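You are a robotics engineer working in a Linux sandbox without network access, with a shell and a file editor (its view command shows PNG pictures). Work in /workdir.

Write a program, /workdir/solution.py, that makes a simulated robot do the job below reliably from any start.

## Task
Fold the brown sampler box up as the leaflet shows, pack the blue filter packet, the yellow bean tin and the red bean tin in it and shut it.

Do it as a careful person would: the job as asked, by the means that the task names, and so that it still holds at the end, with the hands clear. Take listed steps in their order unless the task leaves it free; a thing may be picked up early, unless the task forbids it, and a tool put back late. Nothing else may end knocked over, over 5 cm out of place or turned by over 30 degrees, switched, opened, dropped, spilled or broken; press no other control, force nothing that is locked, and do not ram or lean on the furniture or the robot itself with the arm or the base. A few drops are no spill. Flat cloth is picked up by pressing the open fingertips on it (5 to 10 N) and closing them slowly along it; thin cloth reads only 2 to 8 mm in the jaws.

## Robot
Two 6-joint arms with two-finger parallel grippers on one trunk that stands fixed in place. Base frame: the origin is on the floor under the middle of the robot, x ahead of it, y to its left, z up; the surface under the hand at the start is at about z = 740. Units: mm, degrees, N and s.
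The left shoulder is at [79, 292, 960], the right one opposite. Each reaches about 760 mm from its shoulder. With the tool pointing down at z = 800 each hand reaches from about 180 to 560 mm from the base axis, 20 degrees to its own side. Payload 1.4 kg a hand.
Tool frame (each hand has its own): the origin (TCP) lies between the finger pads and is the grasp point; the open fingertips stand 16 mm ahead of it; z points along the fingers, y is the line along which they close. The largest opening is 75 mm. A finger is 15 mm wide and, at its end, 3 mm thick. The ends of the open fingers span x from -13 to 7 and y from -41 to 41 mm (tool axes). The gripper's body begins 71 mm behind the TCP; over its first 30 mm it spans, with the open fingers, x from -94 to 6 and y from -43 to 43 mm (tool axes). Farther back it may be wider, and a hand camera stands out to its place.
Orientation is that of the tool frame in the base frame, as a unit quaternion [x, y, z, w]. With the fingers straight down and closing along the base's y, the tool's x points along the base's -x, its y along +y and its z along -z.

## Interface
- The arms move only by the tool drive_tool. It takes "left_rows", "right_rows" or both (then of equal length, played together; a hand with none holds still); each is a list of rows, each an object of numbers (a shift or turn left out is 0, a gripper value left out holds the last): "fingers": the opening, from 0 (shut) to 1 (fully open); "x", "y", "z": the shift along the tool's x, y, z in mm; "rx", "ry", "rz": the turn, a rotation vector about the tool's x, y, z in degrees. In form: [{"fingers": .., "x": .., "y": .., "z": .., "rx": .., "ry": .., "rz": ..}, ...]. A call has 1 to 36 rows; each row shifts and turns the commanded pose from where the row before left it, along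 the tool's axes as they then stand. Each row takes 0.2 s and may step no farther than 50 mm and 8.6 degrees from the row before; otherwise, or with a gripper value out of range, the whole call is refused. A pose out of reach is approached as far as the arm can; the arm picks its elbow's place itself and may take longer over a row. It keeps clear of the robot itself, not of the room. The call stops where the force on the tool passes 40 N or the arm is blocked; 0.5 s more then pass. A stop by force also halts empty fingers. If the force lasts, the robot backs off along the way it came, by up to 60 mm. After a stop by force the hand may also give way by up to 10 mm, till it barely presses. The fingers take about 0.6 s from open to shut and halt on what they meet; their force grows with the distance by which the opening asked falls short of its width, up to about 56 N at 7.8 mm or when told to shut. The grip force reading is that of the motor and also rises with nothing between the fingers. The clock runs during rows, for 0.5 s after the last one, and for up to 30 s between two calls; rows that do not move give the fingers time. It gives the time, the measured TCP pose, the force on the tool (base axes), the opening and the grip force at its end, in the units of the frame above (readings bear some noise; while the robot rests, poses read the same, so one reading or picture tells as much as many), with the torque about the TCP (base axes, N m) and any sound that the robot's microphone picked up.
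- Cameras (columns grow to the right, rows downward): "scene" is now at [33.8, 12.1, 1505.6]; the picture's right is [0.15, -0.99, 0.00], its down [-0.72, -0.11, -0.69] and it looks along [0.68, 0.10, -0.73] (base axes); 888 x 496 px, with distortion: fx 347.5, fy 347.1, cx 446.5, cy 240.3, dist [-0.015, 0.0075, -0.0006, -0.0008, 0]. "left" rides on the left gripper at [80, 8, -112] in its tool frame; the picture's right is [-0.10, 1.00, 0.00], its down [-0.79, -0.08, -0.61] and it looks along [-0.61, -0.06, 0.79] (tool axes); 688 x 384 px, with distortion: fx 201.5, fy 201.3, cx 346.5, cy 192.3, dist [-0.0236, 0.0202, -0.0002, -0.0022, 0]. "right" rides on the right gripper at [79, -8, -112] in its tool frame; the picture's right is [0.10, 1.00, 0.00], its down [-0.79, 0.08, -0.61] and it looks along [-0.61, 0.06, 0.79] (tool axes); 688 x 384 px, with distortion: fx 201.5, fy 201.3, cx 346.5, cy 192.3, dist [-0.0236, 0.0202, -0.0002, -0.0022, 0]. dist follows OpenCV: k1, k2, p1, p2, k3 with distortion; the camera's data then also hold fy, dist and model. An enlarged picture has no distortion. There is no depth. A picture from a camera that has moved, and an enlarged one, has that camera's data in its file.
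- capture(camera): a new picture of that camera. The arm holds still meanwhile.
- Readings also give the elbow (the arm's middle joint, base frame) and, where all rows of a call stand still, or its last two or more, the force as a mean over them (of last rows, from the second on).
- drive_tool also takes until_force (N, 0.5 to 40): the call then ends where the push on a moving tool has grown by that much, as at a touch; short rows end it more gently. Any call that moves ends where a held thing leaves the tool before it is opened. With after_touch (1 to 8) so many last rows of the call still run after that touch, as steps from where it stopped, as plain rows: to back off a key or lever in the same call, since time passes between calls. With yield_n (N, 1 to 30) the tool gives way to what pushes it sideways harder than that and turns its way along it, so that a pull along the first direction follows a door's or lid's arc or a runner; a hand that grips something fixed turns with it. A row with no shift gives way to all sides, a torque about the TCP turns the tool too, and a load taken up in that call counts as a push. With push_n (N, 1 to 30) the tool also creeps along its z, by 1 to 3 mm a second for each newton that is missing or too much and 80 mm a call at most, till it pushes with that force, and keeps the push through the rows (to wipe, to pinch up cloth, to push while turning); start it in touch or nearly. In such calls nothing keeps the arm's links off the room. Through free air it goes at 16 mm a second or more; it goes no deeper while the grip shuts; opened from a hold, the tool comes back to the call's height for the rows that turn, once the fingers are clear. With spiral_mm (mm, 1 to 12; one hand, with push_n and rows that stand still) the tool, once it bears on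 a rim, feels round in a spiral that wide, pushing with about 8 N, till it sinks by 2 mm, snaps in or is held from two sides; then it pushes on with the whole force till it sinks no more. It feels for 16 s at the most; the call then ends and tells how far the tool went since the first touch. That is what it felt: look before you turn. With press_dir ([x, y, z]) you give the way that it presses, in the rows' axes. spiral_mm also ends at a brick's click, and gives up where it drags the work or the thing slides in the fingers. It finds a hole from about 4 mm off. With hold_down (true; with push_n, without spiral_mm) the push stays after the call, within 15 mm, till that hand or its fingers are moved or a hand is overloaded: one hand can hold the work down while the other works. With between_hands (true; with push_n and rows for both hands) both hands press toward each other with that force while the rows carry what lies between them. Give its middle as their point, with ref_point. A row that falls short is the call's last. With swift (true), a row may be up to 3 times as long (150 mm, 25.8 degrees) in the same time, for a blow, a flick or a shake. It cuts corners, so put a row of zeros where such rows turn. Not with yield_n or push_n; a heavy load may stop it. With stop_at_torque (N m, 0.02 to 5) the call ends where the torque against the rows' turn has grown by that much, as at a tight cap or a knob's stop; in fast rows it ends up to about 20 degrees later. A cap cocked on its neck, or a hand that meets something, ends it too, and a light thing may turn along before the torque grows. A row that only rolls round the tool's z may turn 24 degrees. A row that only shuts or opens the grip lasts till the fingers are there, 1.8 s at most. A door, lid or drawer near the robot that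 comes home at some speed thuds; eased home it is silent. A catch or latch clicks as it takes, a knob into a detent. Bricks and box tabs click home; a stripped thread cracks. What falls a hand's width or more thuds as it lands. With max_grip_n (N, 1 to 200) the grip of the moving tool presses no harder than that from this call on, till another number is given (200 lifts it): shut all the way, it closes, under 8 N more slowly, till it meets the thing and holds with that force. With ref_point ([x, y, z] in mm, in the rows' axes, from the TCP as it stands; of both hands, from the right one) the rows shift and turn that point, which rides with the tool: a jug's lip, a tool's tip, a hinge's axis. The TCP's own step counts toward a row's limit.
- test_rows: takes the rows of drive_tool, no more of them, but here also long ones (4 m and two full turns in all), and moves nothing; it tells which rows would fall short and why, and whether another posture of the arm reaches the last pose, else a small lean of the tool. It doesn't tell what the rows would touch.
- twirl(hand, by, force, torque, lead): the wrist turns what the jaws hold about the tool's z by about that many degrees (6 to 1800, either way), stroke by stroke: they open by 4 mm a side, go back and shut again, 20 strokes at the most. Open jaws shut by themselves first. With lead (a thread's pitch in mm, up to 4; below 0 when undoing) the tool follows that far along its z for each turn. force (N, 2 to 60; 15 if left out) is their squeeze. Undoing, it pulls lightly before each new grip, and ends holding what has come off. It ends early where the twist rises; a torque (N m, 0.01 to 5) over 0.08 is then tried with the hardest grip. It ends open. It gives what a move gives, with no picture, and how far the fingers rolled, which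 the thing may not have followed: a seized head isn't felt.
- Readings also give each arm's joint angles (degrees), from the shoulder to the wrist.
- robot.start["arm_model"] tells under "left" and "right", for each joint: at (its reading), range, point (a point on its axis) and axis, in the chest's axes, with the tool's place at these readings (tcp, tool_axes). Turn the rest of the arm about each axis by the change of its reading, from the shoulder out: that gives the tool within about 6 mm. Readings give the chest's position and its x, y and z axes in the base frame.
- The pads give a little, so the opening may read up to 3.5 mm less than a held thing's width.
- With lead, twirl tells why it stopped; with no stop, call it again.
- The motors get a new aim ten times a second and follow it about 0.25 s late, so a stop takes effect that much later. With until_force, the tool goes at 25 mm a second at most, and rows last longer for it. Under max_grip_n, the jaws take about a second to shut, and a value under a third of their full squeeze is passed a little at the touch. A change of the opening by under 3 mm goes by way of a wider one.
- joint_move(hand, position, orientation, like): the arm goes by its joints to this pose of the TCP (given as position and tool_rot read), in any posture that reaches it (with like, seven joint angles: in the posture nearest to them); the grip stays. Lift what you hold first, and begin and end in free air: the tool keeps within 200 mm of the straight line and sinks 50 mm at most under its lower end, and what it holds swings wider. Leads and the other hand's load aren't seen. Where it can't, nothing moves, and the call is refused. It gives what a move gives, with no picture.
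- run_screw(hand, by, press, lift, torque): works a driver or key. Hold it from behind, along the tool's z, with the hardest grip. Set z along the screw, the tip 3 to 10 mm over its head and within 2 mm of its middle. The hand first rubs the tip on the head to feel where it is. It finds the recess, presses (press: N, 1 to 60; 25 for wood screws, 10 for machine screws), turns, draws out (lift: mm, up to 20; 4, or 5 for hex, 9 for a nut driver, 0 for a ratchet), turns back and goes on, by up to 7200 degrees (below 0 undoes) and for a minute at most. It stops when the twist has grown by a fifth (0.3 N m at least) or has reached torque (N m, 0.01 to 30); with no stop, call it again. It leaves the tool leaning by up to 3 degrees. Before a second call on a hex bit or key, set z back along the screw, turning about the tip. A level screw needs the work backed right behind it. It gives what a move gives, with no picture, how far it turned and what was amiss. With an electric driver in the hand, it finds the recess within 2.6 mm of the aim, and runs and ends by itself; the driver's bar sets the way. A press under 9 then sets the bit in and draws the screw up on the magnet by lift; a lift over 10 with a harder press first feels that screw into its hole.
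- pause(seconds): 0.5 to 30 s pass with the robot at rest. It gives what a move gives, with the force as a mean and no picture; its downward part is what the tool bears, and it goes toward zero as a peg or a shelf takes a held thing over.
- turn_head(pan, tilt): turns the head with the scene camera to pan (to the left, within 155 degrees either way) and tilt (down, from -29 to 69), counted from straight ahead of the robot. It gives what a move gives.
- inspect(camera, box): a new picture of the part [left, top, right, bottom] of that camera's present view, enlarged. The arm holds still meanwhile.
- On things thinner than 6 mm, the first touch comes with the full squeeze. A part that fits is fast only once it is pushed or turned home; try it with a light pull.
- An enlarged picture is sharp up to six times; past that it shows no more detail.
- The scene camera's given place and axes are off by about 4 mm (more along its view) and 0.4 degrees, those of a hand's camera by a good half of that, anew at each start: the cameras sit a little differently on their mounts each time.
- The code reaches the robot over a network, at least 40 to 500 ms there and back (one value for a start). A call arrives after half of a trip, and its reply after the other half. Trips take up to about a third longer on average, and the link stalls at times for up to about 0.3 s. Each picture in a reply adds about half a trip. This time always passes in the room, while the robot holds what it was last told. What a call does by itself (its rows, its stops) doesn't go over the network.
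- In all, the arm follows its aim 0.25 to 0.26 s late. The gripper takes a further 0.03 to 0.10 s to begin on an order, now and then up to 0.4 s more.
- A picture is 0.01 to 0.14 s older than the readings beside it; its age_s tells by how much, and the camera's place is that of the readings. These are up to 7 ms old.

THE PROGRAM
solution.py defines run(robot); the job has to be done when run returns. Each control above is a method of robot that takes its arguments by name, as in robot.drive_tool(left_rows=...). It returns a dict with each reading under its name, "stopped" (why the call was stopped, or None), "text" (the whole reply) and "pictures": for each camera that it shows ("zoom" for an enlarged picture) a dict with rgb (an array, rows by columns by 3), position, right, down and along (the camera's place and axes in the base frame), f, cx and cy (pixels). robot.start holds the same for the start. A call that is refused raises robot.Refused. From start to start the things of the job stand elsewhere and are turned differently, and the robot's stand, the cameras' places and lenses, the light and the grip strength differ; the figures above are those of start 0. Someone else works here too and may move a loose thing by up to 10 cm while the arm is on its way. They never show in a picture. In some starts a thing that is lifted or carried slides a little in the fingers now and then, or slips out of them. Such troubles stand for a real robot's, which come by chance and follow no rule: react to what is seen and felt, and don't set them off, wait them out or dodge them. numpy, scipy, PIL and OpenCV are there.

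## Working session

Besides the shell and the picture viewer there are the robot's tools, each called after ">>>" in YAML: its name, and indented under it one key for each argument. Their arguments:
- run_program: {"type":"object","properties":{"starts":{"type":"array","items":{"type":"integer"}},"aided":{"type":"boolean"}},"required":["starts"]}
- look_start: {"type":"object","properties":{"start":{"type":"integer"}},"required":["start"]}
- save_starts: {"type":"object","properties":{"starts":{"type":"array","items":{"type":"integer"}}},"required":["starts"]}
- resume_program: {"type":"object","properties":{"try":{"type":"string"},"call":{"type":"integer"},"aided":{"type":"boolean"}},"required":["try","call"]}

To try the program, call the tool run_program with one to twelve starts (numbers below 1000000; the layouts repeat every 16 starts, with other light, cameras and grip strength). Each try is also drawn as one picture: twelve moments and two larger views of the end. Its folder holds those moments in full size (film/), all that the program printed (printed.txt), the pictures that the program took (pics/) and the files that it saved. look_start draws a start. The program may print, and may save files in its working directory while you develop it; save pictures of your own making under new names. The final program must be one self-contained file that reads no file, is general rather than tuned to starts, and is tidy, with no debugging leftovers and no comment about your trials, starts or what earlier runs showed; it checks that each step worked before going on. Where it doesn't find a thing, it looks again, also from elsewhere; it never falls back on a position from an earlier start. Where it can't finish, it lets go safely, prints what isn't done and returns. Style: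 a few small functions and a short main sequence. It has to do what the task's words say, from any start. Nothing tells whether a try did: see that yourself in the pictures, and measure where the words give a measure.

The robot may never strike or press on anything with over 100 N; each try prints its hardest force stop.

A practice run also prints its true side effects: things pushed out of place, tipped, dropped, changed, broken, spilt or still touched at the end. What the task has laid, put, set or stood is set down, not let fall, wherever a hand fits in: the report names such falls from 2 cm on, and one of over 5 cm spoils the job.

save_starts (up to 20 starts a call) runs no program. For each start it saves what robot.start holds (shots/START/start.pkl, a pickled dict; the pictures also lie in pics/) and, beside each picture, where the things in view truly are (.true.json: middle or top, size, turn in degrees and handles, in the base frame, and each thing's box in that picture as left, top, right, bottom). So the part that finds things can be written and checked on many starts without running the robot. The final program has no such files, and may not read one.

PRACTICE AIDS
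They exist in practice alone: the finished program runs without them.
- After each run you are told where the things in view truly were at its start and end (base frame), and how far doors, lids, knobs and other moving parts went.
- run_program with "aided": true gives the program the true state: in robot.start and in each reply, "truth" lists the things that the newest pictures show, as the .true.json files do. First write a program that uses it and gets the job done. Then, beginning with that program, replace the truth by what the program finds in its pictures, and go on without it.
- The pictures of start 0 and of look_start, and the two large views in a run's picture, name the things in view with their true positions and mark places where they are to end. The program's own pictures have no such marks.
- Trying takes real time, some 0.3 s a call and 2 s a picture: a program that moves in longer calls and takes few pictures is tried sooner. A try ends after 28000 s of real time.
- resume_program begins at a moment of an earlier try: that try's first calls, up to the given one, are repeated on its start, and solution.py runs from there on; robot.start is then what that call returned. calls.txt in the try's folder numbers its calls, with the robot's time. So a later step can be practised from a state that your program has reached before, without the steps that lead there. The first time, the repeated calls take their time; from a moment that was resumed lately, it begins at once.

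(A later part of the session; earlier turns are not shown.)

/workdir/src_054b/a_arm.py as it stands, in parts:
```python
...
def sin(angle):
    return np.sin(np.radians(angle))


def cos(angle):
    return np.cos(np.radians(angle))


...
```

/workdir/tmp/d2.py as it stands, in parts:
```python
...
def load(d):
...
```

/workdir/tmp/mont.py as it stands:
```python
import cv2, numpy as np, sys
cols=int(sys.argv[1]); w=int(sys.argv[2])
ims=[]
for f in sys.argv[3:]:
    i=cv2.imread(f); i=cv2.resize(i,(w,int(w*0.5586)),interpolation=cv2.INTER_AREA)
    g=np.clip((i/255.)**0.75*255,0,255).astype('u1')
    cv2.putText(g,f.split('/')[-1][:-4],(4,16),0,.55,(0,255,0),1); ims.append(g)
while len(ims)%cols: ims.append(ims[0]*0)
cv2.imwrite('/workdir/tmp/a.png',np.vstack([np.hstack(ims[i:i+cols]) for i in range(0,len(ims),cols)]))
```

```bash
cd /workdir; for s in 49 50 51 48; do echo "=== $s"; awk '/STEP shutting the lid 0/{p=1} /STEP shutting the lid 1/{p=0} p' runs/055_start$s/log.txt | grep -v "travel\|let_go\|press_on\|withdraw" | cut -c1-170; done
```

```text
=== 49
640 STEP shutting the lid 0 t 1056 real 2246 cpu 88
651   LOC q 0.72 moved 0.1 err [ 0.4 -0.1 -0.1]
652    .push_lid:7 r tip [   0.2 -294.4  117.1] e [ 0.2 -0.8  1.3] 0.3 F [1 0 1] w 0.1 g 44.2
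653    .push_lid:8 r tip [ -1.3  30.8 128.7] e [-1.3  1.   0.4] 0.9 F [-6 -5 -1] w 0.1 g 44.2
654    .tuck_lid:7 l tip [  2.5 101.2 115.7] e [-0.5  0.9  0.3] 0.4 F [ 1  0 -2] w 0.1 g 44.6
655     PEEK B=90 L=56 flap=80 nwi=90 fwi=93
656    .tuck_lid:9 l tip [ 0.1 69.7 90.2] e [0.1 1.  1.9] 0.1 F [1 1 1] w 0.1 g 44.8
656    .tuck_lid:9 r tip [-1.3 40.6 96.5] e [-1.3 -2.9 -1.9] 0.8 F [4 0 1] w 0.1 g 44.1
657     PEEK B=88 L=74 flap=89 nwi=90 fwi=93
658    .tuck_lid:9 l tip [ 1.5 68.4 79.9] e [ 1.5 -2.9 19.7] 4.0 F [-1 13 15] w 0.1 g 44.3
658    .tuck_lid:9 r tip [ 1.7 44.5 92.4] e [ 1.7 -4.7 18.7] 0.9 F [ 4 -4 18] w 0.1 g 44.4
659     PEEK B=86 L=79 flap=89 nwi=90 fwi=93
660    .tuck_lid:11 l tip [ -0.8 139.1 116.9] e [-0.8 -1.2 -1.1] 0.3 F [ 0  0 -2] w 0.1 g 44.0
661     PEEK B=87 L=78 flap=89 nwi=90 fwi=93
662    .tuck_lid:12 r tip [ 1.1 47.9 92. ] e [ 1.1 -2.4 28.4] 1.9 F [ 0 -9 26] w 0.1 g 44.7
662 TROUBLE the lid does not go in
668   SEE F=90 T=80 I=99 B=44 L=43 flap=80 nw=87 nfe=87 nbe=89 nwi=92 fw=90 ffe=90 fbe=95 fwi=94 | q 0.53 true L 41 | [428.9  24.5] 7 moved [-3.3 -1.  -0.3] err [ 0.2 -0.
=== 50
615 STEP shutting the lid 0 t 1259 real 2521 cpu 86
626   LOC q 0.61 moved 0.3 err [-0.2 -1.3  0.6]
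627    .push_lid:7 r tip [   0.2 -298.   114.3] e [ 0.2 -1.5  2. ] 0.2 F [0 0 1] w 0.0 g 45.0
628    .push_lid:8 r tip [ -2.8  30.4 129.1] e [-2.8  0.5  0.8] 0.7 F [-4 -3  2] w 0.0 g 44.5
629    .tuck_lid:7 l tip [  0.3 101.6 112.7] e [-0.2  0.7 -3. ] 0.5 F [ 0  1 -2] w 0.0 g 43.5
630     PEEK L=58 flap=80 nwi=90 fwi=93
631    .tuck_lid:9 l tip [ 0.7 70.4 87.1] e [ 0.7  1.7 -1.2] 0.4 F [-2  2  1] w 0.0 g 43.3
631    .tuck_lid:9 r tip [-1.1 39.7 97.1] e [-1.1 -3.9 -1.4] 0.6 F [3 1 1] w 0.0 g 44.5
632     PEEK L=77 flap=85 nwi=90 fwi=93
633    .tuck_lid:9 l tip [ 2.5 69.4 82.4] e [ 2.5 -1.9 22.2] 5.0 F [ 1 19 18] w 0.0 g 43.8
633    .tuck_lid:9 r tip [ 1.7 43.7 96.2] e [ 1.7 -5.5 22.5] 0.5 F [ 3 -9 24] w 0.0 g 44.3
634     PEEK L=79 flap=85 nwi=90 fwi=93
635    .tuck_lid:11 l tip [  1.2 140.  118.7] e [ 1.2 -0.2  0.7] 0.6 F [ 2  0 -2] w 0.0 g 43.1
636     PEEK L=75 flap=89 nwi=90 fwi=92
637    .tuck_lid:12 r tip [-0.1 46.7 91.1] e [-0.1 -3.5 27.6] 1.5 F [ 3 -9 30] w 0.0 g 44.2
637 TROUBLE the lid does not go in
643   SEE F=90 T=81 I=99 B=42 L=45 flap=79 nw=88 nfe=88 nbe=84 nwi=94 fw=92 ffe=87 fbe=95 fwi=93 | q 0.51 true L 41 | [397.1  26.5] 1 moved [-2.3  1.2  0.1] err [-0.5 -0.
=== 51
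577 STEP shutting the lid 0 t 963 real 2061 cpu 85
588   LOC q 0.66 moved 0.4 err [-1.9 -1.1 -0.4]
589    .push_lid:7 r tip [  -0.8 -295.2  116.3] e [-0.8 -0.9  1.4] 0.4 F [-1  0  2] w 0.0 g 43.6
590    .push_lid:8 r tip [ -1.7  31.  129.9] e [-1.7  1.1  1.5] 0.5 F [1 0 1] w 0.0 g 43.5
591    .tuck_lid:7 l tip [  0.  101.7 115.1] e [-0.1  1.  -0.5] 0.2 F [ 1  1 -2] w 0.0 g 43.9
592     PEEK L=58 flap=80 nwi=90 fwi=92
593    .tuck_lid:9 l tip [-0.5 69.6 90.2] e [-0.5  0.8  1.9] 0.5 F [1 3 1] w 0.0 g 43.7
593    .tuck_lid:9 r tip [-1.8 38.9 97.4] e [-1.8 -4.7 -1.1] 0.8 F [ 0 -2  1] w 0.0 g 43.2
594     PEEK L=76 flap=82 nwi=90 fwi=92
595    .tuck_lid:9 l tip [ 1.2 69.8 82.4] e [ 1.2 -1.6 22.2] 4.3 F [ 0 17 16] w 0.0 g 44.0
595    .tuck_lid:9 r tip [ 0.6 40.4 95.2] e [ 0.6 -8.8 21.5] 0.3 F [ 3 -8 24] w 0.0 g 44.0
596     PEEK L=79 flap=82 nwi=90 fwi=92
597    .tuck_lid:11 l tip [ -0.4 139.6 117.2] e [-0.4 -0.6 -0.9] 0.6 F [ 0  0 -2] w 0.0 g 43.4
598     PEEK L=82 flap=66 nwi=90 fwi=92
599    .tuck_lid:12 r tip [-2.1 47.7 63.7] e [-2.1 -2.6  0.2] 0.6 F [0 0 4] w 0.0 g 44.2
600    .press_lid:3 r tip [-0.6 47.6 59.8] e [-0.6 -2.8 11.6] 0.6 F [-2 -6 17] w 0.0 g 43.6
602    .press_lid:5 r tip [ -0.2  49.7 134.4] e [-0.2 -0.8 -1.5] 0.3 F [-4 -2 -2] w 0.0 g 43.3
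606   SEE F=90 T=80 I=100 B=87 L=56 flap=80 nw=89 nfe=87 nbe=83 nwi=93 fw=92 ffe=88 fbe=93 fwi=93 | q 0.47 true  | [391.2  16. ] 0 moved [-0.3 -5.2  0.1] err [-2.2 -1.3 -
=== 48
668 STEP shutting the lid 0 t 1083 real 2370 cpu 85
679   LOC q 0.66 moved 0.2 err [ 0.   0.1 -0.7]
680    .push_lid:7 r tip [   0.  -295.2  116.5] e [ 0.  -1.   1.5] 0.4 F [ 0 -2  1] w 0.1 g 43.2
681    .push_lid:8 r tip [  0.1  30.9 129.7] e [0.1 1.  1.4] 0.6 F [3 2 2] w 0.1 g 43.2
682    .tuck_lid:7 l tip [ -0.5 101.4 114.5] e [-1.2 -0.1 -1.7] 0.4 F [ 1  0 -2] w 0.1 g 42.8
683     PEEK B=90 L=56 flap=77 nwi=90 fwi=90
684    .tuck_lid:9 l tip [-0.8 69.2 89.3] e [-0.8  0.5  1. ] 0.4 F [-1  2  1] w 0.1 g 42.9
684    .tuck_lid:9 r tip [  0.2  41.5 100.9] e [ 0.2 -2.1  2.4] 0.4 F [3 1 4] w 0.1 g 43.3
685     PEEK L=72 flap=105 nwi=90 fwi=90
686    .tuck_lid:9 l tip [-0.8 71.2 60.5] e [-0.8 -0.1  0.3] 0.3 F [-3  1  2] w 0.1 g 43.0
686    .tuck_lid:9 r tip [-1.3 46.4 73. ] e [-1.3 -2.8 -0.7] 0.5 F [0 0 2] w 0.1 g 43.2
687     PEEK B=87 L=83 flap=100 nwi=90 fwi=90
688    .tuck_lid:11 l tip [ -0.2 140.8 116.8] e [-0.2  0.5 -1.2] 0.2 F [ 4  1 -2] w 0.1 g 43.2
689     PEEK B=87 L=83 flap=92 nwi=90 fwi=90
690    .tuck_lid:12 r tip [-1.9 47.4 61.5] e [-1.9 -2.9 -2.1] 1.0 F [-5 -4  1] w 0.1 g 43.1
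691    .press_lid:3 r tip [-1.4 46.6 44. ] e [-1.4 -3.7 -4.2] 1.1 F [-5 -4  1] w 0.1 g 43.1
693    .press_lid:5 r tip [ -0.4  50.2 136.2] e [-0.4 -0.3  0.3] 2.9 F [-6 -3  0] w 0.1 g 42.8
697   SEE F=90 T=81 I=99 B=90 L=93 flap=77 nw=88 nfe=87 nbe=84 nwi=90 fw=90 ffe=88 fbe=94 fwi=91 | q 0.66 true  | [426.6  20.1] 2 moved [ 0.3 -6.2  0.2] err [ 0.4 -0.1 -0
```

```bash
cd /workdir; ls runs/055_start49/pics | tail -30 | tr '\n' ' '; echo; grep -n "capture\|inspect" runs/055_start49/calls.txt | awk -F: '$1>=650 && $1<=662' | tr '\n' ' '; echo; ls runs/055_start48/pics | tail -16| tr '\n' ' '
```

```text
720_scene.json 720_scene.png 721_zoom.json 721_zoom.png 733_zoom.json 733_zoom.png 737_left.json 737_left.png 739_left.json 739_left.png 741_left.json 741_left.png 743_left.json 743_left.png 749_scene.json 749_scene.png 750_zoom.json 750_zoom.png 762_zoom.json 762_zoom.png 770_scene.json 770_scene.png 771_zoom.json 771_zoom.png 783_zoom.json 783_zoom.png 791_scene.json 791_scene.png 792_zoom.json 792_zoom.png 
651:651 1067.5 s inspect 655:655 1075.5 s capture 657:657 1077.2 s capture 659:659 1078.9 s capture 661:661 1080.8 s capture 
718_left.json 718_left.png 721_scene.json 721_scene.png 732_zoom.json 732_zoom.png 736_left.json 736_left.png 738_left.json 738_left.png 740_left.json 740_left.png 742_left.json 742_left.png 750_zoom.json 750_zoom.png 
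```

```bash
cd /workdir; A=runs/055_start49/pics; B=runs/055_start48/pics; python3 tmp/mont.py 3 560 $A/737_left.png $A/739_left.png $A/741_left.png $B/736_left.png $B/738_left.png $B/740_left.png
```

```text
(no output)
```

View /workdir/tmp/a.png

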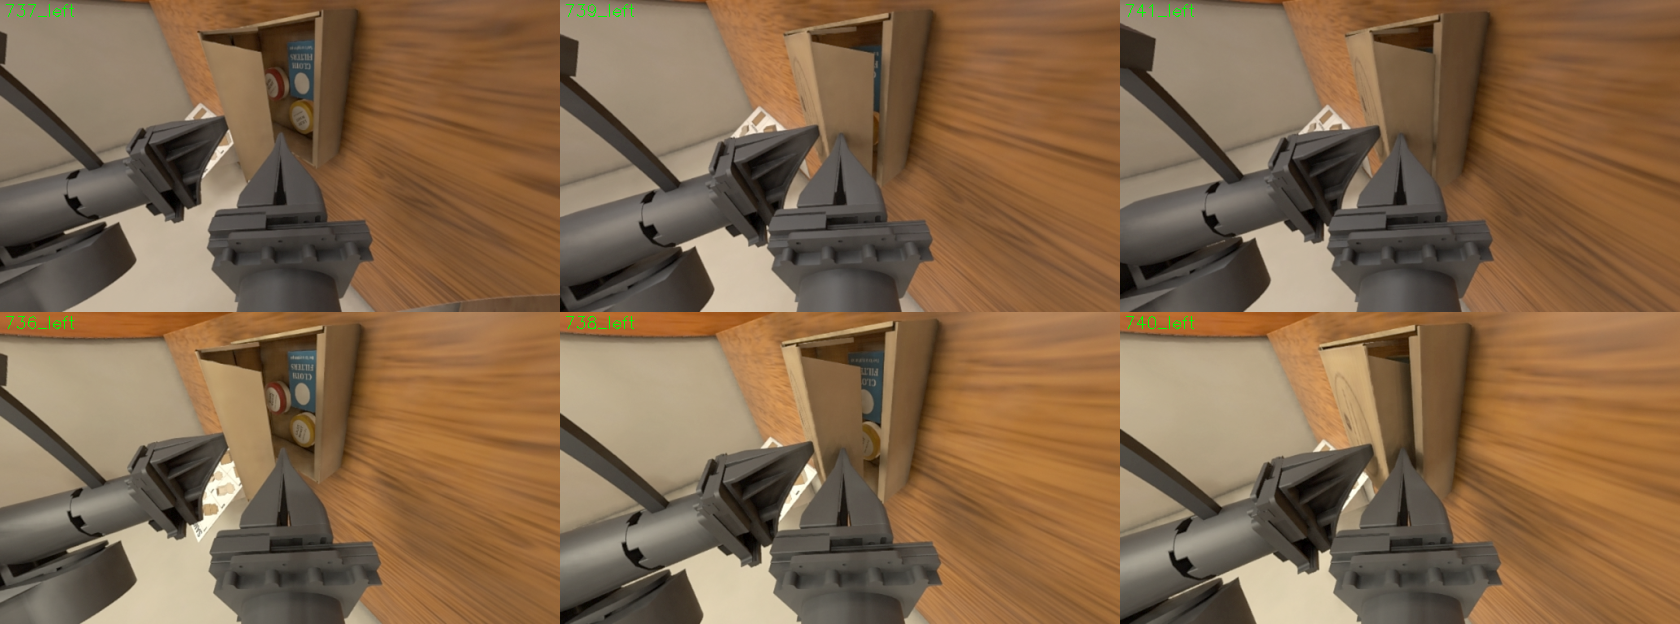

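```bash
cd /workdir; cat > tmp/lid.py <<'EOF'
import pickle,sys,glob,re,numpy as np
sys.path.insert(0,'.')
np.set_printoptions(precision=1,suppress=True,linewidth=200)
for d in sorted(sum((glob.glob("runs/%s_start*"%r) for r in sys.argv[1:]),[])):
    R=[r for r in pickle.load(open(d+"/rec.pkl","rb")) if "tuck_lid" in r["who"]]
    if not R: continue
    out=[];b0=None
    for r in R[:5]:
        T={t["name"][18:]:t for t in r["truth"] if t["name"].startswith("brown")}
        if r["cam"]!="left" or "" not in T: continue
        c=np.array(T[""]["centre"]);a=np.radians(T[""]["yaw"]-180);Rm=np.array([[np.cos(a),np.sin(a),0],[-np.sin(a),np.cos(a),0],[0,0,1]])
        if b0 is None: b0=c
        loc=lambda k:(Rm@(np.array(T[k]["centre"])-[c[0],c[1],740]))[1:]
        out.append("dy%.0f L%.0f f%.0f lid%s flap%s"%((Rm@(c-b0))[1],T["lid"]["now"],T["lid flap"]["now"],loc("lid").round().astype(int),loc("lid flap").round().astype(int)) if "lid" in T and "lid flap" in T else "-")
    print(d[5:8],d[14:]," | ".join(out))
EOF
python3 tmp/lid.py 054 055
```

```text
054 35 dy0 L57 f81 lid[-18 101] flap[ 69 130] | dy-4 L76 f98 lid[-13  81] flap[73 86] | dy-8 L85 f98 lid[-8 66] flap[77 56] | dy-8 L85 f92 lid[-8 66] flap[80 55]
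054 37 dy0 L56 f79 lid[-19 102] flap[ 69 133] | dy-2 L75 f99 lid[-13  83] flap[72 90] | dy-5 L84 f100 lid[-9 68] flap[76 59] | dy-5 L84 f92 lid[-9 67] flap[79 58]
054 40 dy0 L57 f80 lid[-18 101] flap[ 69 132] | dy-2 L73 f108 lid[-12  83] flap[70 90] | dy-5 L84 f107 lid[-9 68] flap[74 60] | dy-5 L84 f93 lid[-8 68] flap[80 60]
054 41 dy0 L57 f80 lid[-19 102] flap[ 69 132] | dy-2 L72 f106 lid[-12  84] flap[71 91] | dy-4 L84 f106 lid[-9 68] flap[74 59] | dy-4 L84 f92 lid[-8 67] flap[79 58]
054 42 dy0 L58 f81 lid[-17 100] flap[ 70 129] | dy-2 L76 f102 lid[-13  81] flap[71 85] | dy-7 L86 f98 lid[-9 65] flap[77 54] | dy-7 L86 f92 lid[-9 65] flap[79 53]
055 48 dy0 L56 f77 lid[-20 103] flap[ 68 135] | dy-3 L72 f105 lid[-13  85] flap[70 93] | dy-7 L83 f100 lid[-9 69] flap[76 62] | dy-7 L83 f92 lid[-9 69] flap[79 62]
055 49 dy0 L56 f80 lid[-18 102] flap[ 69 133] | dy-7 L74 f89 lid[-11  81] flap[78 87] | dy-9 L79 f89 lid[-11  77] flap[79 78] | dy-9 L78 f89 lid[-10  77] flap[79 78]
055 50 dy0 L58 f80 lid[-17  99] flap[ 71 127] | dy-5 L77 f85 lid[-11  78] flap[80 81] | dy-6 L79 f85 lid[-11  76] flap[80 78] | dy-6 L75 f89 lid[-7 77] flap[82 78]
055 51 dy0 L58 f80 lid[-17 100] flap[ 71 129] | dy-5 L76 f82 lid[-13  80] flap[79 86] | dy-7 L79 f82 lid[-12  76] flap[81 78] | dy-7 L82 f66 lid[-6 66] flap[92 60]
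055 53 dy0 L58 f80 lid[-18 100] flap[ 70 130] | dy-4 L75 f93 lid[-12  82] flap[76 88] | dy-7 L85 f92 lid[-9 67] flap[79 57] | dy-7 L85 f92 lid[-8 67] flap[79 57]
055 56 dy0 L57 f79 lid[-18 101] flap[ 70 132] | dy-2 L71 f112 lid[-12  84] flap[69 92] | dy-7 L85 f103 lid[-8 67] flap[75 57] | dy-7 L85 f92 lid[-8 67] flap[80 57]
055 57 dy0 L57 f79 lid[-18 101] flap[ 69 131] | dy-2 L73 f104 lid[-12  83] flap[71 89] | dy-5 L84 f106 lid[-8 67] flap[74 58] | dy-5 L84 f92 lid[-8 67] flap[80 58]
055 58 dy0 L58 f80 lid[-17 100] flap[ 71 130] | dy-4 L76 f91 lid[-13  80] flap[76 85] | dy-8 L86 f92 lid[-8 65] flap[80 54] | dy-8 L86 f92 lid[-8 65] flap[80 54]
055 60 dy0 L57 f79 lid[-18 101] flap[ 70 130] | dy-5 L75 f94 lid[-12  82] flap[75 88] | dy-8 L86 f93 lid[-9 66] flap[79 55] | dy-8 L85 f92 lid[-9 66] flap[79 55]
```

```bash
cd /workdir; for s in 49 50; do echo "=== $s"; awk '/STEP shutting the lid 1/{p=1} /STEP shutting the lid 3/{p=0} p' runs/055_start$s/log.txt | grep -v "travel\|let_go\|withdraw" | cut -c1-150 | head -24; done; grep "SEE" runs/055_start51/log.txt | tail -4 | cut -c1-200
```

```text
=== 49
668 STEP shutting the lid 1 t 1088 real 2319 cpu 90
670    .press_on:5 l tip [-0.8 81.6 62.5] e [-0.8 -0.4  0.5] 0.5 F [-1  1  1] w 0.1 g 44.4
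671    .press_on:6 l tip [-0.4 81.2 55. ] e [-0.4 -0.8  2. ] 0.5 F [-1  1  2] w 0.1 g 44.4
672    .press_on:6 l tip [-0.5 81.9 52.8] e [-0.5 -0.1  1.8] 0.3 F [-3  0  1] w 0.1 g 43.8
673    .press_on:6 l tip [-0.3 82.3 51.3] e [-0.3  0.3  2.3] 0.3 F [-1 -1  1] w 0.1 g 44.1
674    .press_on:6 l tip [-0.2 82.1 49.3] e [-0.2  0.1  2.3] 0.3 F [ 1 -1  1] w 0.1 g 44.4
675    .press_on:6 l tip [-0.4 81.6 48. ] e [-0.4 -0.4  3. ] 0.4 F [2 0 2] w 0.1 g 44.1
676    .press_on:6 l tip [-0.4 80.9 48.2] e [-0.4 -1.1  5.2] 0.8 F [-3  0  4] w 0.1 g 44.2
677    .press_on:6 l tip [ 0.9 82.1 47.1] e [ 0.9  0.1 -0.9] 0.3 F [ 0 -1  5] w 0.1 g 45.2
680   LOC q 0.57 moved 0.3 err [ 0.4 -0.3 -0.4]
681    .push_lid:7 r tip [   0.4 -167.5  181.4] e [0.4 1.3 1.4] 0.5 F [1 0 1] w 0.1 g 44.3
682    .push_lid:8 r tip [  0.2  29.5 129.9] e [ 0.2 -0.4  1.6] 0.4 F [-1 -1  1] w 0.1 g 44.5
683    .tuck_lid:7 l tip [  3.7 101.  112.6] e [ 0.8  0.6 -2.8] 0.3 F [ 1  1 -3] w 0.1 g 44.5
684     PEEK B=84 L=64 flap=81 nwi=91 fwi=93
685    .tuck_lid:9 l tip [ 0.  68.2 90.9] e [ 0.  -0.5  2.6] 0.5 F [0 2 1] w 0.1 g 44.4
685    .tuck_lid:9 r tip [-1.1 40.7 97.7] e [-1.1 -2.8 -0.8] 0.5 F [ 2 -1  1] w 0.1 g 44.4
686     PEEK B=86 L=76 flap=84 nwi=91 fwi=93
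687    .tuck_lid:9 l tip [ 1.4 68.2 79.7] e [ 1.4 -3.1 19.5] 3.8 F [ 0 12 14] w 0.1 g 44.7
687    .tuck_lid:9 r tip [ 0.7 43.7 92.2] e [ 0.7 -5.6 18.5] 0.7 F [ 3 -5 20] w 0.1 g 44.6
688     PEEK B=86 L=79 flap=86 nwi=91 fwi=93
689    .tuck_lid:11 l tip [  0.2 138.5 117.3] e [ 0.2 -1.8 -0.7] 0.2 F [ 0  0 -1] w 0.1 g 44.5
690     PEEK B=90 L=75 flap=90 nwi=91 fwi=92
691    .tuck_lid:12 r tip [ 0.5 46.2 91.7] e [ 0.5 -4.  28.1] 2.0 F [ 3 -8 28] w 0.1 g 44.6
691 TROUBLE the lid does not go in
=== 50
643 STEP shutting the lid 1 t 1302 real 2618 cpu 89
645    .press_on:5 l tip [ 0.2 81.  62. ] e [ 0.2 -1.   0. ] 0.3 F [-4  0  0] w 0.0 g 43.4
646    .press_on:6 l tip [ 0.9 81.1 53.5] e [ 0.9 -0.9  0.5] 0.2 F [-1  1  2] w 0.0 g 43.1
647    .press_on:6 l tip [-0.2 81.1 51.7] e [-0.2 -0.9  0.7] 0.2 F [1 0 1] w 0.0 g 43.2
648    .press_on:6 l tip [ 0.2 81.8 49.5] e [ 0.2 -0.2  0.5] 0.1 F [-3  0  1] w 0.0 g 43.7
649    .press_on:6 l tip [ 0.4 81.5 48.2] e [ 0.4 -0.5  1.2] 0.1 F [0 0 3] w 0.0 g 42.3
650    .press_on:6 l tip [ 0.4 81.1 47.8] e [ 0.4 -0.9  2.8] 0.4 F [0 1 4] w 0.0 g 43.4
651    .press_on:6 l tip [-0.  80.4 47.4] e [-0.  -1.6  4.4] 1.0 F [1 1 4] w 0.0 g 42.5
652    .press_on:6 l tip [ 0.8 80.6 47.2] e [ 0.8 -1.4  0. ] 0.7 F [0 0 7] w 0.0 g 43.1
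655   LOC q 0.53 moved 0.1 err [-0.3 -0.2  0.6]
656    .push_lid:7 r tip [   0.2 -168.1  180.8] e [0.2 1.1 1.8] 0.2 F [0 0 2] w 0.0 g 44.6
657    .push_lid:8 r tip [  0.9  28.7 127.6] e [ 0.9 -1.1 -0.7] 0.3 F [-3 -2  1] w 0.0 g 44.6
658    .tuck_lid:7 l tip [ -0.5  99.1 112.9] e [-1.  -1.9 -2.9] 0.5 F [ 0  0 -2] w 0.0 g 43.0
659     PEEK L=66 flap=81 nwi=92 fwi=91
660    .tuck_lid:9 l tip [-1.3 68.4 89.9] e [-1.3 -0.3  1.6] 0.6 F [-1  2  2] w 0.0 g 42.9
660    .tuck_lid:9 r tip [-0.6 40.5 98.3] e [-0.6 -3.1 -0.1] 0.7 F [-2 -2  2] w 0.0 g 44.4
661     PEEK L=77 flap=81 nwi=92 fwi=91
662    .tuck_lid:9 l tip [ 0.5 68.9 82.2] e [ 0.5 -2.4 22. ] 4.6 F [ 0 15 17] w 0.0 g 43.0
662    .tuck_lid:9 r tip [ 1.3 42.2 94.3] e [ 1.3 -7.  20.5] 0.4 F [  0 -10  23] w 0.0 g 45.1
663     PEEK L=80 flap=80 nwi=92 fwi=91
664    .tuck_lid:11 l tip [  0.3 138.9 115.6] e [ 0.3 -1.3 -2.4] 0.4 F [ 0  0 -2] w 0.0 g 43.6
665     PEEK L=82 flap=64 nwi=92 fwi=91
666    .tuck_lid:12 r tip [-1.9 48.9 64.1] e [-1.9 -1.4  0.5] 0.5 F [-4 -6  4] w 0.0 g 44.7
667    .press_lid:3 r tip [ 0.5 49.5 59.1] e [ 0.5 -0.8 10.9] 0.9 F [ 1 -3 15] w 0.0 g 44.3
606   SEE F=90 T=80 I=100 B=87 L=56 flap=80 nw=89 nfe=87 nbe=83 nwi=93 fw=92 ffe=88 fbe=93 fwi=93 | q 0.47 true  | [391.2  16. ] 0 moved [-0.3 -5.2  0.1] err [-2.2 -1.3 -0.4]
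636   SEE F=90 T=80 I=100 B=84 L=62 flap=80 nw=89 nfe=87 nbe=83 nwi=93 fw=92 ffe=88 fbe=93 fwi=93 | q 0.56 true  | [389.1   7.7] -1 moved [-2.4 -6.3 -0.4] err [-1.4 -0.6 -0.6]
666   SEE F=90 T=80 I=100 B=84 L=62 flap=80 nw=89 nfe=87 nbe=83 nwi=93 fw=92 ffe=88 fbe=93 fwi=93 | q 0.55 true  | [388.8   1.7] -1 moved [-0.3 -5.8 -0.5] err [-1.6 -0.6 -0.1]
696   SEE F=90 T=80 I=100 B=84 L=62 flap=80 nw=89 nfe=87 nbe=83 nwi=93 fw=92 ffe=88 fbe=93 fwi=93 | q 0.56 true  | [387.8  -5.2] -2 moved [-1.  -6.8 -0.4] err [-1.6 -0.5 -0.4]
```

```bash
cd /workdir; for d in runs/054_start{35,37,40,41,42} runs/055_start{48,49,50,51,53,56,57,58,60}; do echo -n "${d#runs/} "; awk '/STEP shutting the lid 0/{p=1} /push_lid/{p=0} /STEP shutting the lid 1/{exit} p' $d/log.txt | grep "press_on" | tail -2 | sed 's/.*tip/tip/; s/ w .*//' | tr '\n' ' ';  awk '/STEP shutting the lid 0/{p=1} p' $d/log.txt | grep PEEK | sed -n 2p | sed 's/.*PEEK//; s/nwi.*//'; done
```

```text
054_start35 tip [ 0.3 80.2 48.1] e [ 0.3 -1.8  5.1] 1.4 F [-1  0  5] tip [ 0.5 81.8 46.3] e [ 0.5 -0.2 -1.5] 0.6 F [ 3 -1  4]  L=76 flap=98 
054_start37 tip [-1.1 79.1 49.1] e [-1.1 -2.9  6.1] 1.5 F [-1  1  5] tip [ 0.8 81.  48.4] e [ 0.8 -1.  -0.4] 0.5 F [ 2 -1  4]  L=75 flap=99 
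054_start40 tip [-0.8 78.7 50.1] e [-0.8 -3.3  7.1] 1.5 F [0 1 5] tip [ 1.  81.  50.4] e [ 1.  -1.   0.6] 0.9 F [2 0 6]  L=73 flap=108 
054_start41 tip [-0.6 78.  54.4] e [-0.6 -4.   7.4] 1.6 F [-2  2  5] tip [ 0.2 80.  53. ] e [ 0.2 -2.  -1. ] 0.5 F [-3 -3  6]  L=72 flap=106 
054_start42 tip [-1.  79.7 52.8] e [-1.  -2.3  5.8] 1.3 F [-2  1  7] tip [ 0.4 81.3 51.4] e [ 0.4 -0.7 -1. ] 0.3 F [ 0 -1  6]  L=76 flap=102 
055_start48 tip [ 0.2 79.3 51. ] e [ 0.2 -2.7  8. ] 1.4 F [0 1 6] tip [ 0.6 80.8 49.6] e [ 0.6 -1.2 -1.1] 0.5 F [-3 -2  7]  L=72 flap=105 
055_start49 tip [-0.4 79.9 48.1] e [-0.4 -2.1  5.1] 1.2 F [-1  1  4] tip [ 1.8 80.7 48.2] e [ 1.8 -1.3  0.4] 0.8 F [ 2 -1  7]  B=88 L=74 flap=89 
055_start50 tip [-0.  79.5 49.1] e [-0.  -2.5  6.1] 1.4 F [-1  1  6] tip [ 1.8 81.7 48.3] e [ 1.8 -0.3 -0.5] 0.6 F [2 0 7]  L=77 flap=85 
055_start51 tip [-0.5 80.5 46.9] e [-0.5 -1.5  3.9] 0.8 F [0 0 3] tip [ 0.5 81.9 46.5] e [ 0.5 -0.1 -0.3] 0.4 F [-3 -2  8]  L=76 flap=82 
055_start53 tip [-1.2 79.4 50. ] e [-1.2 -2.6  7. ] 1.6 F [0 1 5] tip [-0.2 80.7 49.2] e [-0.2 -1.3 -0.5] 0.6 F [ 2 -1  6]  L=75 flap=93 
055_start56 tip [-0.9 80.2 51.1] e [-0.9 -1.8  6.1] 1.0 F [-1  1  6] tip [ 0.1 81.1 50.5] e [ 0.1 -0.9 -0.4] 0.6 F [ 2 -1  5]  L=71 flap=112 
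055_start57 tip [-0.3 78.  53. ] e [-0.3 -4.   8. ] 1.8 F [-1  1  6] tip [ 1.1 80.6 52.3] e [ 1.1 -1.4 -0.3] 0.6 F [ 1 -1  6]  L=73 flap=104 
055_start58 tip [-0.9 78.9 51.5] e [-0.9 -3.1  6.5] 1.7 F [-2  0  5] tip [-0.5 81.  49.7] e [-0.5 -1.  -1.4] 0.6 F [2 0 4]  L=76 flap=91 
055_start60 tip [ 0.5 79.7 49.1] e [ 0.5 -2.3  6.1] 1.2 F [0 0 5] tip [ 1.  81.3 48.1] e [ 1.  -0.7 -0.8] 0.6 F [ 1 -1  5]  L=75 flap=94 
```

```bash
cd /workdir; for s in 54; do echo "=== $s"; awk '/HOOK/{p=1} /STEP locking the front wall 2/{p=0} p' runs/055_start$s/log.txt | grep -v "travel\|let_go\|withdraw\|roll_front" | cut -c1-150 | head -34; done;  echo === 52; awk '/STEP locking the front wall 2/{p=1} /STEP locking the front wall 3/{p=0} p' runs/055_start52/log.txt | grep -v "travel\|let_go\|withdraw\|roll_front" | cut -c1-150 | head -14
```

```text
=== 54
357 HOOK no latch
358    .latch_front:5 l tip [ 1.6 82.7 17.5] e [ 1.6 -4.8  2.7] 1.4 F [-1  3  4] w 15.1 g 33.0
359     PEEK nw=91 fw=90 F=90 T=76 I=93
361    .latch_front:7 l tip [ 0.4 89.2 92.4] e [ 0.4 -1.8 -2.6] 0.6 F [-1  0 -1] w 45.1 g 0.1
362     PEEK nw=91 fw=90 F=51 T=54 I=55
365   SEE F=52 T=51 I=57 nw=91 nfe=88 nbe=-39 fw=92 ffe=89 fbe=-30 | q 0.76 true F 51 T 54 I 55 | [378.  -89.9] 0 moved [-0.5 -0.2  0.1] err [-0.6  0.
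365 STEP locking the front wall 1 t 656 real 1328 cpu 65
367   LOC q 0.78 moved 0.1 err [-0.7  0.6  0.9]
374    .raise_front_again:5 l tip [ 1.  82.4 50.9] e [ 1.  -2.1  2.3] 0.9 F [-1  2 -1] w 26.0 g 0.1
375     PEEK nw=90 fw=89 F=26 T=71 I=69
376    .catch_inner_wall:3 l tip [ 1.3 76.7 17.8] e [ 1.3 -2.5  1.4] 0.7 F [-3  3  2] w 30.6 g 0.0
377     PEEK nw=90 fw=89 F=21 T=84 I=86
378    .latch_front:6 l tip [ 3.  82.3 15.7] e [ 3.  -5.7  0.8] 1.3 F [ 3 -5  0] w 10.7 g 0.0
379     PEEK nw=90 fw=89 F=24 T=86 I=88
380    .latch_front:11 l tip [ 0.  85.8 14.5] e [ 0.  -2.2 -0.4] 0.2 F [-1  1  0] w 0.0 g 40.3
381     PEEK nw=90 fw=89 F=24 T=85 I=88
382    .latch_front:14 l tip [-0.2 86.1  9. ] e [-0.2 -1.9 -2.9] 0.5 F [-1  0  3] w 8.0 g 0.1
383     PEEK nw=90 fw=89 F=23 T=89 I=91
384    .latch_front:14 l tip [ 0.6 87.7  5.8] e [ 0.6 -0.3 -3.1] 0.3 F [ 2 -1 13] w 8.0 g 0.1
385     PEEK nw=90 fw=88 F=-0 T=94 I=90
386    .latch_front:14 l tip [-0.2 85.9 19.7] e [-0.2 -0.5 -2.1] 0.3 F [ 0 -1 -2] w 13.1 g 0.0
387     PEEK nw=90 fw=81 F=16 T=91 I=90
388    .latch_front:11 l tip [ 0.1 87.3 16.5] e [ 0.1 -0.7  1.6] 0.4 F [ 0 -1  2] w 0.0 g 40.5
389     PEEK nw=90 fw=81 F=16 T=90 I=90
390    .latch_front:14 l tip [-3.3 91.4  8.4] e [-3.3  3.4 -3.5] 1.0 F [ 1 -1  2] w 8.2 g 0.0
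391     PEEK nw=90 fw=81 F=16 T=91 I=90
392    .latch_front:14 l tip [-2.4 91.4  6.1] e [-2.4  3.4 -2.7] 0.9 F [ 2 -1 13] w 8.2 g 0.1
393     PEEK nw=90 fw=81 F=-0 T=93 I=91
394    .latch_front:14 l tip [ 0.6 86.5 19.6] e [ 0.6  0.1 -2.2] 0.2 F [ 2 -2 -2] w 12.9 g 0.0
395     PEEK nw=90 fw=81 F=14 T=90 I=91
396    .latch_front:11 l tip [ 0.4 88.  16.2] e [ 0.4 -0.   1.3] 0.3 F [-1 -1  0] w 0.0 g 40.6
397     PEEK nw=90 fw=81 F=14 T=90 I=91
398    .latch_front:14 l tip [-3.3 91.2  8.6] e [-3.3  3.2 -3.3] 1.1 F [ 1 -1  2] w 7.8 g 0.1
399     PEEK nw=90 fw=81 F=14 T=90 I=91
=== 52
377 STEP locking the front wall 2 t 665 real 1408 cpu 69
379   LOC q 0.71 moved 0.1 err [-0.5  0.6 -0.3]
385    .raise_front_again:5 l tip [ 13.4 115.1  38.2] e [ 13.4  30.6 -11.6] 7.9 F [-1 21 12] w 26.8 g 4.9
386     PEEK nw=91 fw=91 F=25 T=105 I=21
387    .catch_inner_wall:3 l tip [ 2.8 83.1 19.2] e [2.8 4.  1.8] 0.7 F [-3  4  4] w 30.7 g 0.7
388     PEEK nw=92 fw=91 F=17 T=95 I=74
389    .latch_front:6 l tip [ 0.1 89.  15.3] e [ 0.1  1.  -0.7] 0.5 F [ 3 -4 -1] w 10.8 g 0.1
390     PEEK nw=91 fw=91 F=20 T=98 I=77
391    .latch_front:11 l tip [-0.1 89.2 15.2] e [-0.1  1.2 -0.8] 0.3 F [ 0 -1  0] w 0.0 g 41.8
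392     PEEK nw=91 fw=91 F=20 T=97 I=78
393    .latch_front:14 l tip [-1.3 90.1 10.3] e [-1.3  2.1 -2.7] 0.5 F [-2  1  3] w 7.9 g 0.1
394     PEEK nw=91 fw=91 F=20 T=101 I=80
395    .latch_front:14 l tip [-1.9 91.7  5.3] e [-1.9  3.7 -4.7] 1.3 F [-1  1 10] w 7.9 g 0.1
396     PEEK nw=91 fw=91 F=-0 T=103 I=81
```

```bash
cd /workdir; for s in 52 56; do echo "=== $s"; awk '/STEP locking the front wall 0/{p=1} /STEP locking the front wall 1/{p=0} p' runs/055_start$s/log.txt | grep -v "travel\|let_go\|withdraw\|roll_front\|press_on\|raise_front" | cut -c1-150 | head -12; done; for s in 48 49 50 51 53 54 57 58 60; do echo -n "$s: ";  grep -A1 "bend_top\|start_top:3" runs/055_start$s/log.txt | grep -v "^--" | sed 's/.*tip \[ *[-0-9.]* *//; s/\] e.* F / F/; s/ w .*//; s/.*PEEK.*F=/ F/' | tr '\n' ' ' | tr -s ' '; echo; done;  awk '/STEP locking the front wall 1/{p=1} /STEP folding/{p=0} p' runs/055_start56/log.txt | grep PEEK | sed 's/.*F=/F=/' | tr '\n' '|'
```

```text
=== 52
324 STEP locking the front wall 0 t 586 real 1207 cpu 64
326   LOC q 0.79 moved 0.2 err [ 0.7  0.6 -0.2]
334    .start_top:2 l tip [-0.1 97.8 52. ] e [-0.1  2.6 -2.9] 0.6 F [-2  3  1] w 20.0 g 0.0
335     PEEK nw=92 fw=90 F=90 T=8 I=16
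336    .start_top:3 l tip [ 1.2 90.6 49.2] e [ 1.2  3.8 -0.1] 0.3 F [-1 13 16] w 20.2 g 1.4
337     PEEK nw=92 fw=90 F=91 T=53 I=18
338    .bend_top:3 l tip [ 1.9 90.  44.3] e [1.9 3.2 5. ] 1.1 F [-4 16 23] w 24.2 g 3.7
339     PEEK nw=91 fw=90 F=91 T=83 I=13
340   TEXT ['stopped in row 9 (left hand): the force on the tool passed its limit at 41 N (the readings are from after the stop); the commanded pose i
340    .bend_top:4 l tip [ 1.9 98.3 52.5] e [0. 0. 0.] 0.0 F [-2  4 12] w 37.0 g 0.0
341     PEEK nw=91 fw=91 F=91 T=88 I=15
341 TROUBLE stopped in row 9 (left hand): the force on the tool passed its limit at 41 N (the readings are from after the stop); the commanded pose is
=== 56
300 STEP locking the front wall 0 t 561 real 1110 cpu 55
302   LOC q 0.76 moved 0.0 err [0.6 0.4 0.1]
310    .start_top:2 l tip [-0.7 99.4 51.7] e [-0.7  4.1 -2.7] 0.9 F [-3  4  4] w 19.9 g 0.0
311     PEEK nw=89 fw=90 F=90 T=9 I=20
312    .start_top:3 l tip [ 1.6 90.7 48.9] e [1.6 3.9 0.1] 0.3 F [-1 12 16] w 20.5 g 2.2
313     PEEK nw=89 fw=89 F=91 T=52 I=22
314    .bend_top:3 l tip [ 2.1 89.9 44.3] e [2.1 3.1 5.5] 1.5 F [-3 16 24] w 24.1 g 3.6
315     PEEK nw=89 fw=89 F=91 T=79 I=16
316   TEXT ['stopped in row 4 (left hand): the force on the tool passed its limit at 40 N (the readings are from after the stop); the commanded pose i
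316    .bend_top:4 l tip [ 0.4 86.4 48.4] e [0. 0. 0.] 0.0 F [1 2 7] w 31.1 g 0.3
317     PEEK nw=89 fw=89 F=91 T=63 I=16
317 TROUBLE stopped in row 4 (left hand): the force on the tool passed its limit at 40 N (the readings are from after the stop); the commanded pose is
48: 90.1 49.8 F[-1 11 15] F91 T=51 I=18 86.6 45.5 F[ 0 8 19] F91 T=70 I=20 75. 22.8 F[-3 2 1] F87 T=80 I=56 
49: 87.5 50. F[ 0 6 13] F91 T=42 I=27 86.6 39. F[ 0 1 11] F90 T=88 I=27 73.3 21.8 F[ 3 -3 2] F88 T=97 I=44 
50: 86.8 48.2 F[ 1 7 12] F91 T=45 I=37 86.4 37.9 F[ 1 1 10] F90 T=88 I=36 75.2 21.3 F[-3 3 3] F89 T=96 I=41 
51: 89.5 47.2 F[ 1 10 14] F91 T=50 I=19 87.2 40. F[-1 6 16] F91 T=85 I=20 74. 22.7 F[-3 4 6] F90 T=98 I=36 
53: 87.6 50.7 F[ 2 8 15] F91 T=42 I=22 86.6 38.8 F[ 1 2 10] F90 T=91 I=24 73. 23.7 F[-4 3 5] F90 T=98 I=33 
54: 86.9 50.8 F[ 2 7 12] F91 T=43 I=28 85.8 40.1 F[ 2 -1 11] F90 T=92 I=28 73.2 22.8 F[-3 2 2] F88 T=97 I=39 
57: 90. 50.8 F[ 2 10 15] F91 T=58 I=12 89.8 47.2 F[-2 19 27] F92 T=71 I=10 74.2 25. F[-3 4 4] F88 T=69 I=69 
58: 88.5 48.9 F[ 1 8 12] F91 T=54 I=30 85.9 44.7 F[ 0 8 18] F91 T=66 I=31 74.8 22.1 F[ 1 -2 3] F89 T=87 I=50 
60: 86.7 49.1 F[ 0 8 13] F91 T=43 I=30 86. 38.4 F[ 0 1 11] F90 T=90 I=31 75.2 22.2 F[-4 4 4] F88 T=96 I=39 
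F=90 T=56 I=20|F=90 T=98 I=46|F=90 T=73 I=97|F=90 T=72 I=108|F=90 T=81 I=99|F=90 T=81 I=98|
```

```bash
cd /workdir; python3 tmp/pinch.py 055 "near wall" 59 | cut -c1-140 | head -12; grep "LAYOUT\|CAL" runs/055_start59/log.txt | cut -c1-200;  python3 tmp/pinch.py 055 "near wall" 48 49 | cut -c1-140; awk '/STEP lifting the near wall 8/{p=1} /STEP lifting the near wall 9/{p=0} p' runs/055_start59/log.txt | cut -c1-200
```

```text
59.0 x-109 z0.5 e(0,2,2) a0.4 F0,24 w67.2 g9|x-98 z11.6 e(4,2,-7) a11.9 F4,16 w46.3 g0  -> 1 @507.3 mv-4
59.1 x-108 z0.7 e(1,2,1) a0.3 F-2,22 w67.5 g9|x-100 z12.2 e(2,1,-7) a10.5 F3,16 w54.8 g0  -> 4 @507. mv-1
59.2 x-109 z0.9 e(0,3,2) a0.3 F-2,23 w66.6 g8|x-100 z11.0 e(1,-2,-10) a14.8 F-4,12 w47.0 g0  -> 4 @504.1 mv-3
59.3 x-108 z1.2 e(1,3,2) a0.4 F-1,23 w67.7 g13|x-94 z13.0 e(6,1,-9) a15.2 F6,14 w47.4 g0  -> 9 @504.6 mv0
59.4 x-109 z1.4 e(-0,3,2) a0.8 F-1,23 w65.4 g9|x-100 z11.0 e(-0,-0,-10) a14.6 F-4,11 w48.0 g0  -> 11 @508.3 mv4
59.5 x-109 z1.4 e(-1,3,2) a0.3 F-1,23 w64.5 g11|x-100 z15.3 e(0,2,-6) a14.7 F2,14 w57.8 g5  -> 13 @512. mv4
59.6 x-108 z1.3 e(0,2,2) a0.2 F-2,24 w67.2 g12|x-99 z10.2 e(-1,-0,-11) a15.6 F-4,11 w44.5 g0  -> 14 @523.7 mv12
59.7 x-108 z1.2 e(-1,3,2) a0.5 F-1,23 w66.6 g8|x-109 z12.4 e(-10,-1,-8) a15.6 F-6,11 w55.5 g5  -> 14 @524.4 mv0
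59.8 x-107 z1.4 e(-0,3,3) a0.6 F-1,24 w66.3 g7|x-100 z14.5 e(-1,2,-6) a17.6 F1,15 w55.2 g5  -> 15 @531.7 mv7
59.9 x-108 z0.7 e(-1,3,1) a0.4 F-2,22 w65.3 g10|x-88 z12.0 e(11,8,-8) a22.4 F2,17 w44.3 g0  -> 16 @547. mv14
59.10 x-109 z0.9 e(-2,2,2) a0.5 F-1,24 w65.2 g7|x-107 z11.9 e(-7,-0,-8) a21.2 F1,12 w48.9 g13  -> 15 @550.4 mv3
59.11 x-108 z1.0 e(-1,3,3) a0.4 F-3,23 w65.2 g11|x-108 z10.5 e(-9,-1,-10) a22.0 F-2,10 w49.4 g8  -> 15 @553.7 mv3
5 LAYOUT - - [510.7  15.9] -12 off [ 2.7 -1.1  0.4] near far row 307 682 275 home 419.0
31 CAL left [-0.6 -1.1  0.9 -2.  -1.3 -1.8 -0.9 -2.8 -2.  -0.3 -2.1  2.1  0.  -0.1  0. ] 0.56
57 CAL right [-0.  -0.4 -0.1 -2.7 -0.7 -0.8 -6.7 -3.3 -0.3  0.5  2.1  1.6 -0.3 -0.3 -0. ] 0.58
48.0 x-108 z-2.0 e(1,3,1) a0.6 F0,23 w67.6 g7|x-96 z9.8 e(6,2,-7) a1.6 F2,16 w47.3 g0  -> 9 @487.8 mv-4
48.1 x-108 z-2.2 e(1,3,1) a0.4 F-1,23 w66.5 g11|x-100 z13.6 e(-2,-0,-4) a0.3 F-3,16 w56.2 g4  -> 22 @491. mv4
48.2 x-104 z-2.1 e(1,3,1) a0.7 F0,23 w65.8 g9|x-95 z12.9 e(-1,2,-4) a0.9 F2,16 w50.9 g3  -> 32 @495.4 mv5
49.0 x-109 z-0.3 e(-0,2,1) a0.4 F-1,23 w67.4 g9|x-98 z11.3 e(5,2,-7) a1.9 F1,17 w47.0 g0  -> 2 @490.2 mv-5
49.1 x-110 z-0.2 e(-1,2,1) a0.3 F-1,23 w65.5 g8|x-100 z11.2 e(5,2,-6) a1.8 F3,17 w45.4 g0  -> 2 @486.7 mv-4
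49.2 x-113 z-0.5 e(-4,1,0) a0.9 F-2,20 w62.7 g10|x-107 z13.2 e(-0,-1,-4) a0.3 F-1,14 w54.8 g0  -> 14 @484.3 mv-3
49.3 x-109 z-0.6 e(-1,1,-0) a0.1 F-4,20 w64.3 g11|x-100 z15.4 e(-0,-0,-3) a0.3 F-4,17 w55.5 g5  -> 26 @485.4 mv1
250 STEP lifting the near wall 8 t 409 real 789 cpu 55
252   LOC q 0.73 moved 0.2 err [ 0.8 -0.6 -0.1]
253    .pinch:14 r tip [-107.8  -53.5   10.8] e [-0.4  1.5  2.4] 0.4 F [1 2 1] w 74.7 g 0.0
254    .pinch:15 r tip [-109.4  -56.    -1.5] e [-2.  -1.   0.1] 0.6 F [-4 -5  1] w 74.7 g 0.1
255    .pinch:15 r tip [-108.6  -54.9   -1.4] e [-1.2  0.1  2.2] 0.4 F [1 2 3] w 74.7 g 0.1
256    .pinch:15 r tip [-108.9  -54.8   -1.4] e [-1.6  0.2  4.1] 0.3 F [-3 -3  4] w 74.6 g 0.0
257    .pinch:15 r tip [-108.6  -54.4   -1.5] e [-1.3  0.6  6.1] 0.2 F [-3 -2  7] w 74.6 g 0.2
258    .pinch:15 r tip [-107.8  -52.6    1.1] e [-0.4  2.4  2.6] 0.4 F [ 1  1 24] w 74.6 g 0.0
259    .pinch:16 r tip [-107.4  -51.8    1.4] e [-0.1  3.2  2.9] 0.6 F [-1  3 24] w 66.3 g 7.0
260    .pinch:25 r tip [-99.5 -52.5  14.5] e [-1.4  2.5 -6.5] 17.6 F [ 1  4 15] w 55.2 g 5.0
261    .pinch:29 r tip [-98.5 -54.9  68.6] e [-1.2  0.1 -4.3] 0.6 F [ 0 -1 -1] w 74.8 g 0.1
262    .travel:3 r tip [-98.5 -55.1 107. ] e [-1.2 -0.1 -3. ] 0.7 F [ 0  0 -2] w 74.8 g 0.0
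264   SEE nw=15 | q 0.78 true  | [531.7  17.9] -11 moved [7.2 1.  0.4] err [ 0.1 -0.1  0.3]
```

```bash
cd /workdir; ls; grep -l "def drag\|def shove\|def push_blank\|def nudge" runs/*/solution.py *.py 2>/dev/null | head; ls notes* 2>/dev/null
```

```text
__pycache__
build.py
core0.py
core1.py
e1.py
e10.py
e11.py
e12.py
e13.py
e14.py
e2.py
e3.py
e4.py
e5.py
e6.py
e7.py
e8.py
e9.py
lg
lib0.py
lidlog
mk.py
mock.py
pics
runs
shots
solution.py
src
src_054b
start0
summ.py
tmp
vis0.py
runs/021_start6/solution.py
runs/022_start6/solution.py
runs/023_start6/solution.py
core0.py
```

```bash
cd /workdir; grep -n -A22 "def drag\|def shove\|def push_blank\|def nudge" core0.py | cut -c1-200 | head -50; for r in 021 022 023; do grep -i "drag\|box" runs/${r}_start6/printed.txt | head -8 | cut -c1-200; done; grep -n "drag" e*.py | head
```

```text
254:def drag(b,h,goal,at=(0,-80)):
255-    P=lambda B:B@hand(T_(rz(np.pi),[*at,0]),1,(0,2.8),0)
256-    b.go(**{h:[W(up(P(b.B),40),w=75),up(P(b.B),7)]})
257-    T=land(b,h,P(b.B));dz=T[2,3]-P(b.B)[2,3]
258-    b.go(**{h:W(T,(0,0,-12))})
259-    b.go(**{h:W(up(P(goal),dz),(0,0,-12))},step=15,turn=4,tag="drag")
260-    b.go(**{h:[up(P(goal),dz),up(P(goal),50)]});b.B=goal
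261-    retruth(b,peek(b,h))
262-def resync(b,h):
263-    T=b.cmd[h]
264-    b.call("joint_move",hand=h,position=list(map(float,T[:3,3])),orientation=list(map(float,Rot.from_matrix(T[:3,:3]).as_quat())))
265-def flatten(b,h,K,L,xs,a0,goal,roll=30,press=20,dwell=0):
266-    e=edge(L,a0);g=edge(L,goal);r=np.radians(roll)
267-    u=max(e[0]+6-75,g[0]-4+(g[1]-2.8)*np.tan(r));w=min(75,e[0]+10-u)
268-    T=hand(K,xs,(u,2.8),0,-w/2)
269-    b.go(**{h:[W(up(T,60),w=w),up(T,7)]},max_grip_n=200.,tag="above")
270-    T=land(b,h,T);P=np.array([u,2.8+T[2,3]-hand(K,xs,(u,2.8),0,-w/2)[2,3]])
271-    def way(r,w,cmd=True,F=press): return W(hand(K,xs,P,r,-w/2-np.sin(np.radians(r))*2),(0,0,-F),(0,-xs*w/2,16),w=w if cmd else None)
272-    a=np.radians(goal);end=(-u*np.sin(a)+1.4*np.cos(a)+1.4)/np.sin(a-r)
273-    mid=-u*np.cos(r)+3
274-    ws=np.linspace(w,mid,6)[1:];rs=np.linspace(0,roll,6)[1:]
275-    b.go(**{h:[way(0,w)]+[way(r_,w_) for r_,w_ in zip(rs,ws)]},tag="mid");peek(b,h)
276-    b.go(**{h:[way(roll,w_) for w_ in np.linspace(mid,end,5)[1:]]},tag="end %.1f u %.1f"%(end,u));peek(b,h)
e5.py:3:    drag(b,"right",T_(np.eye(3),[385,-150,740]))
e5.py:4:    b.mark("dragged")
```

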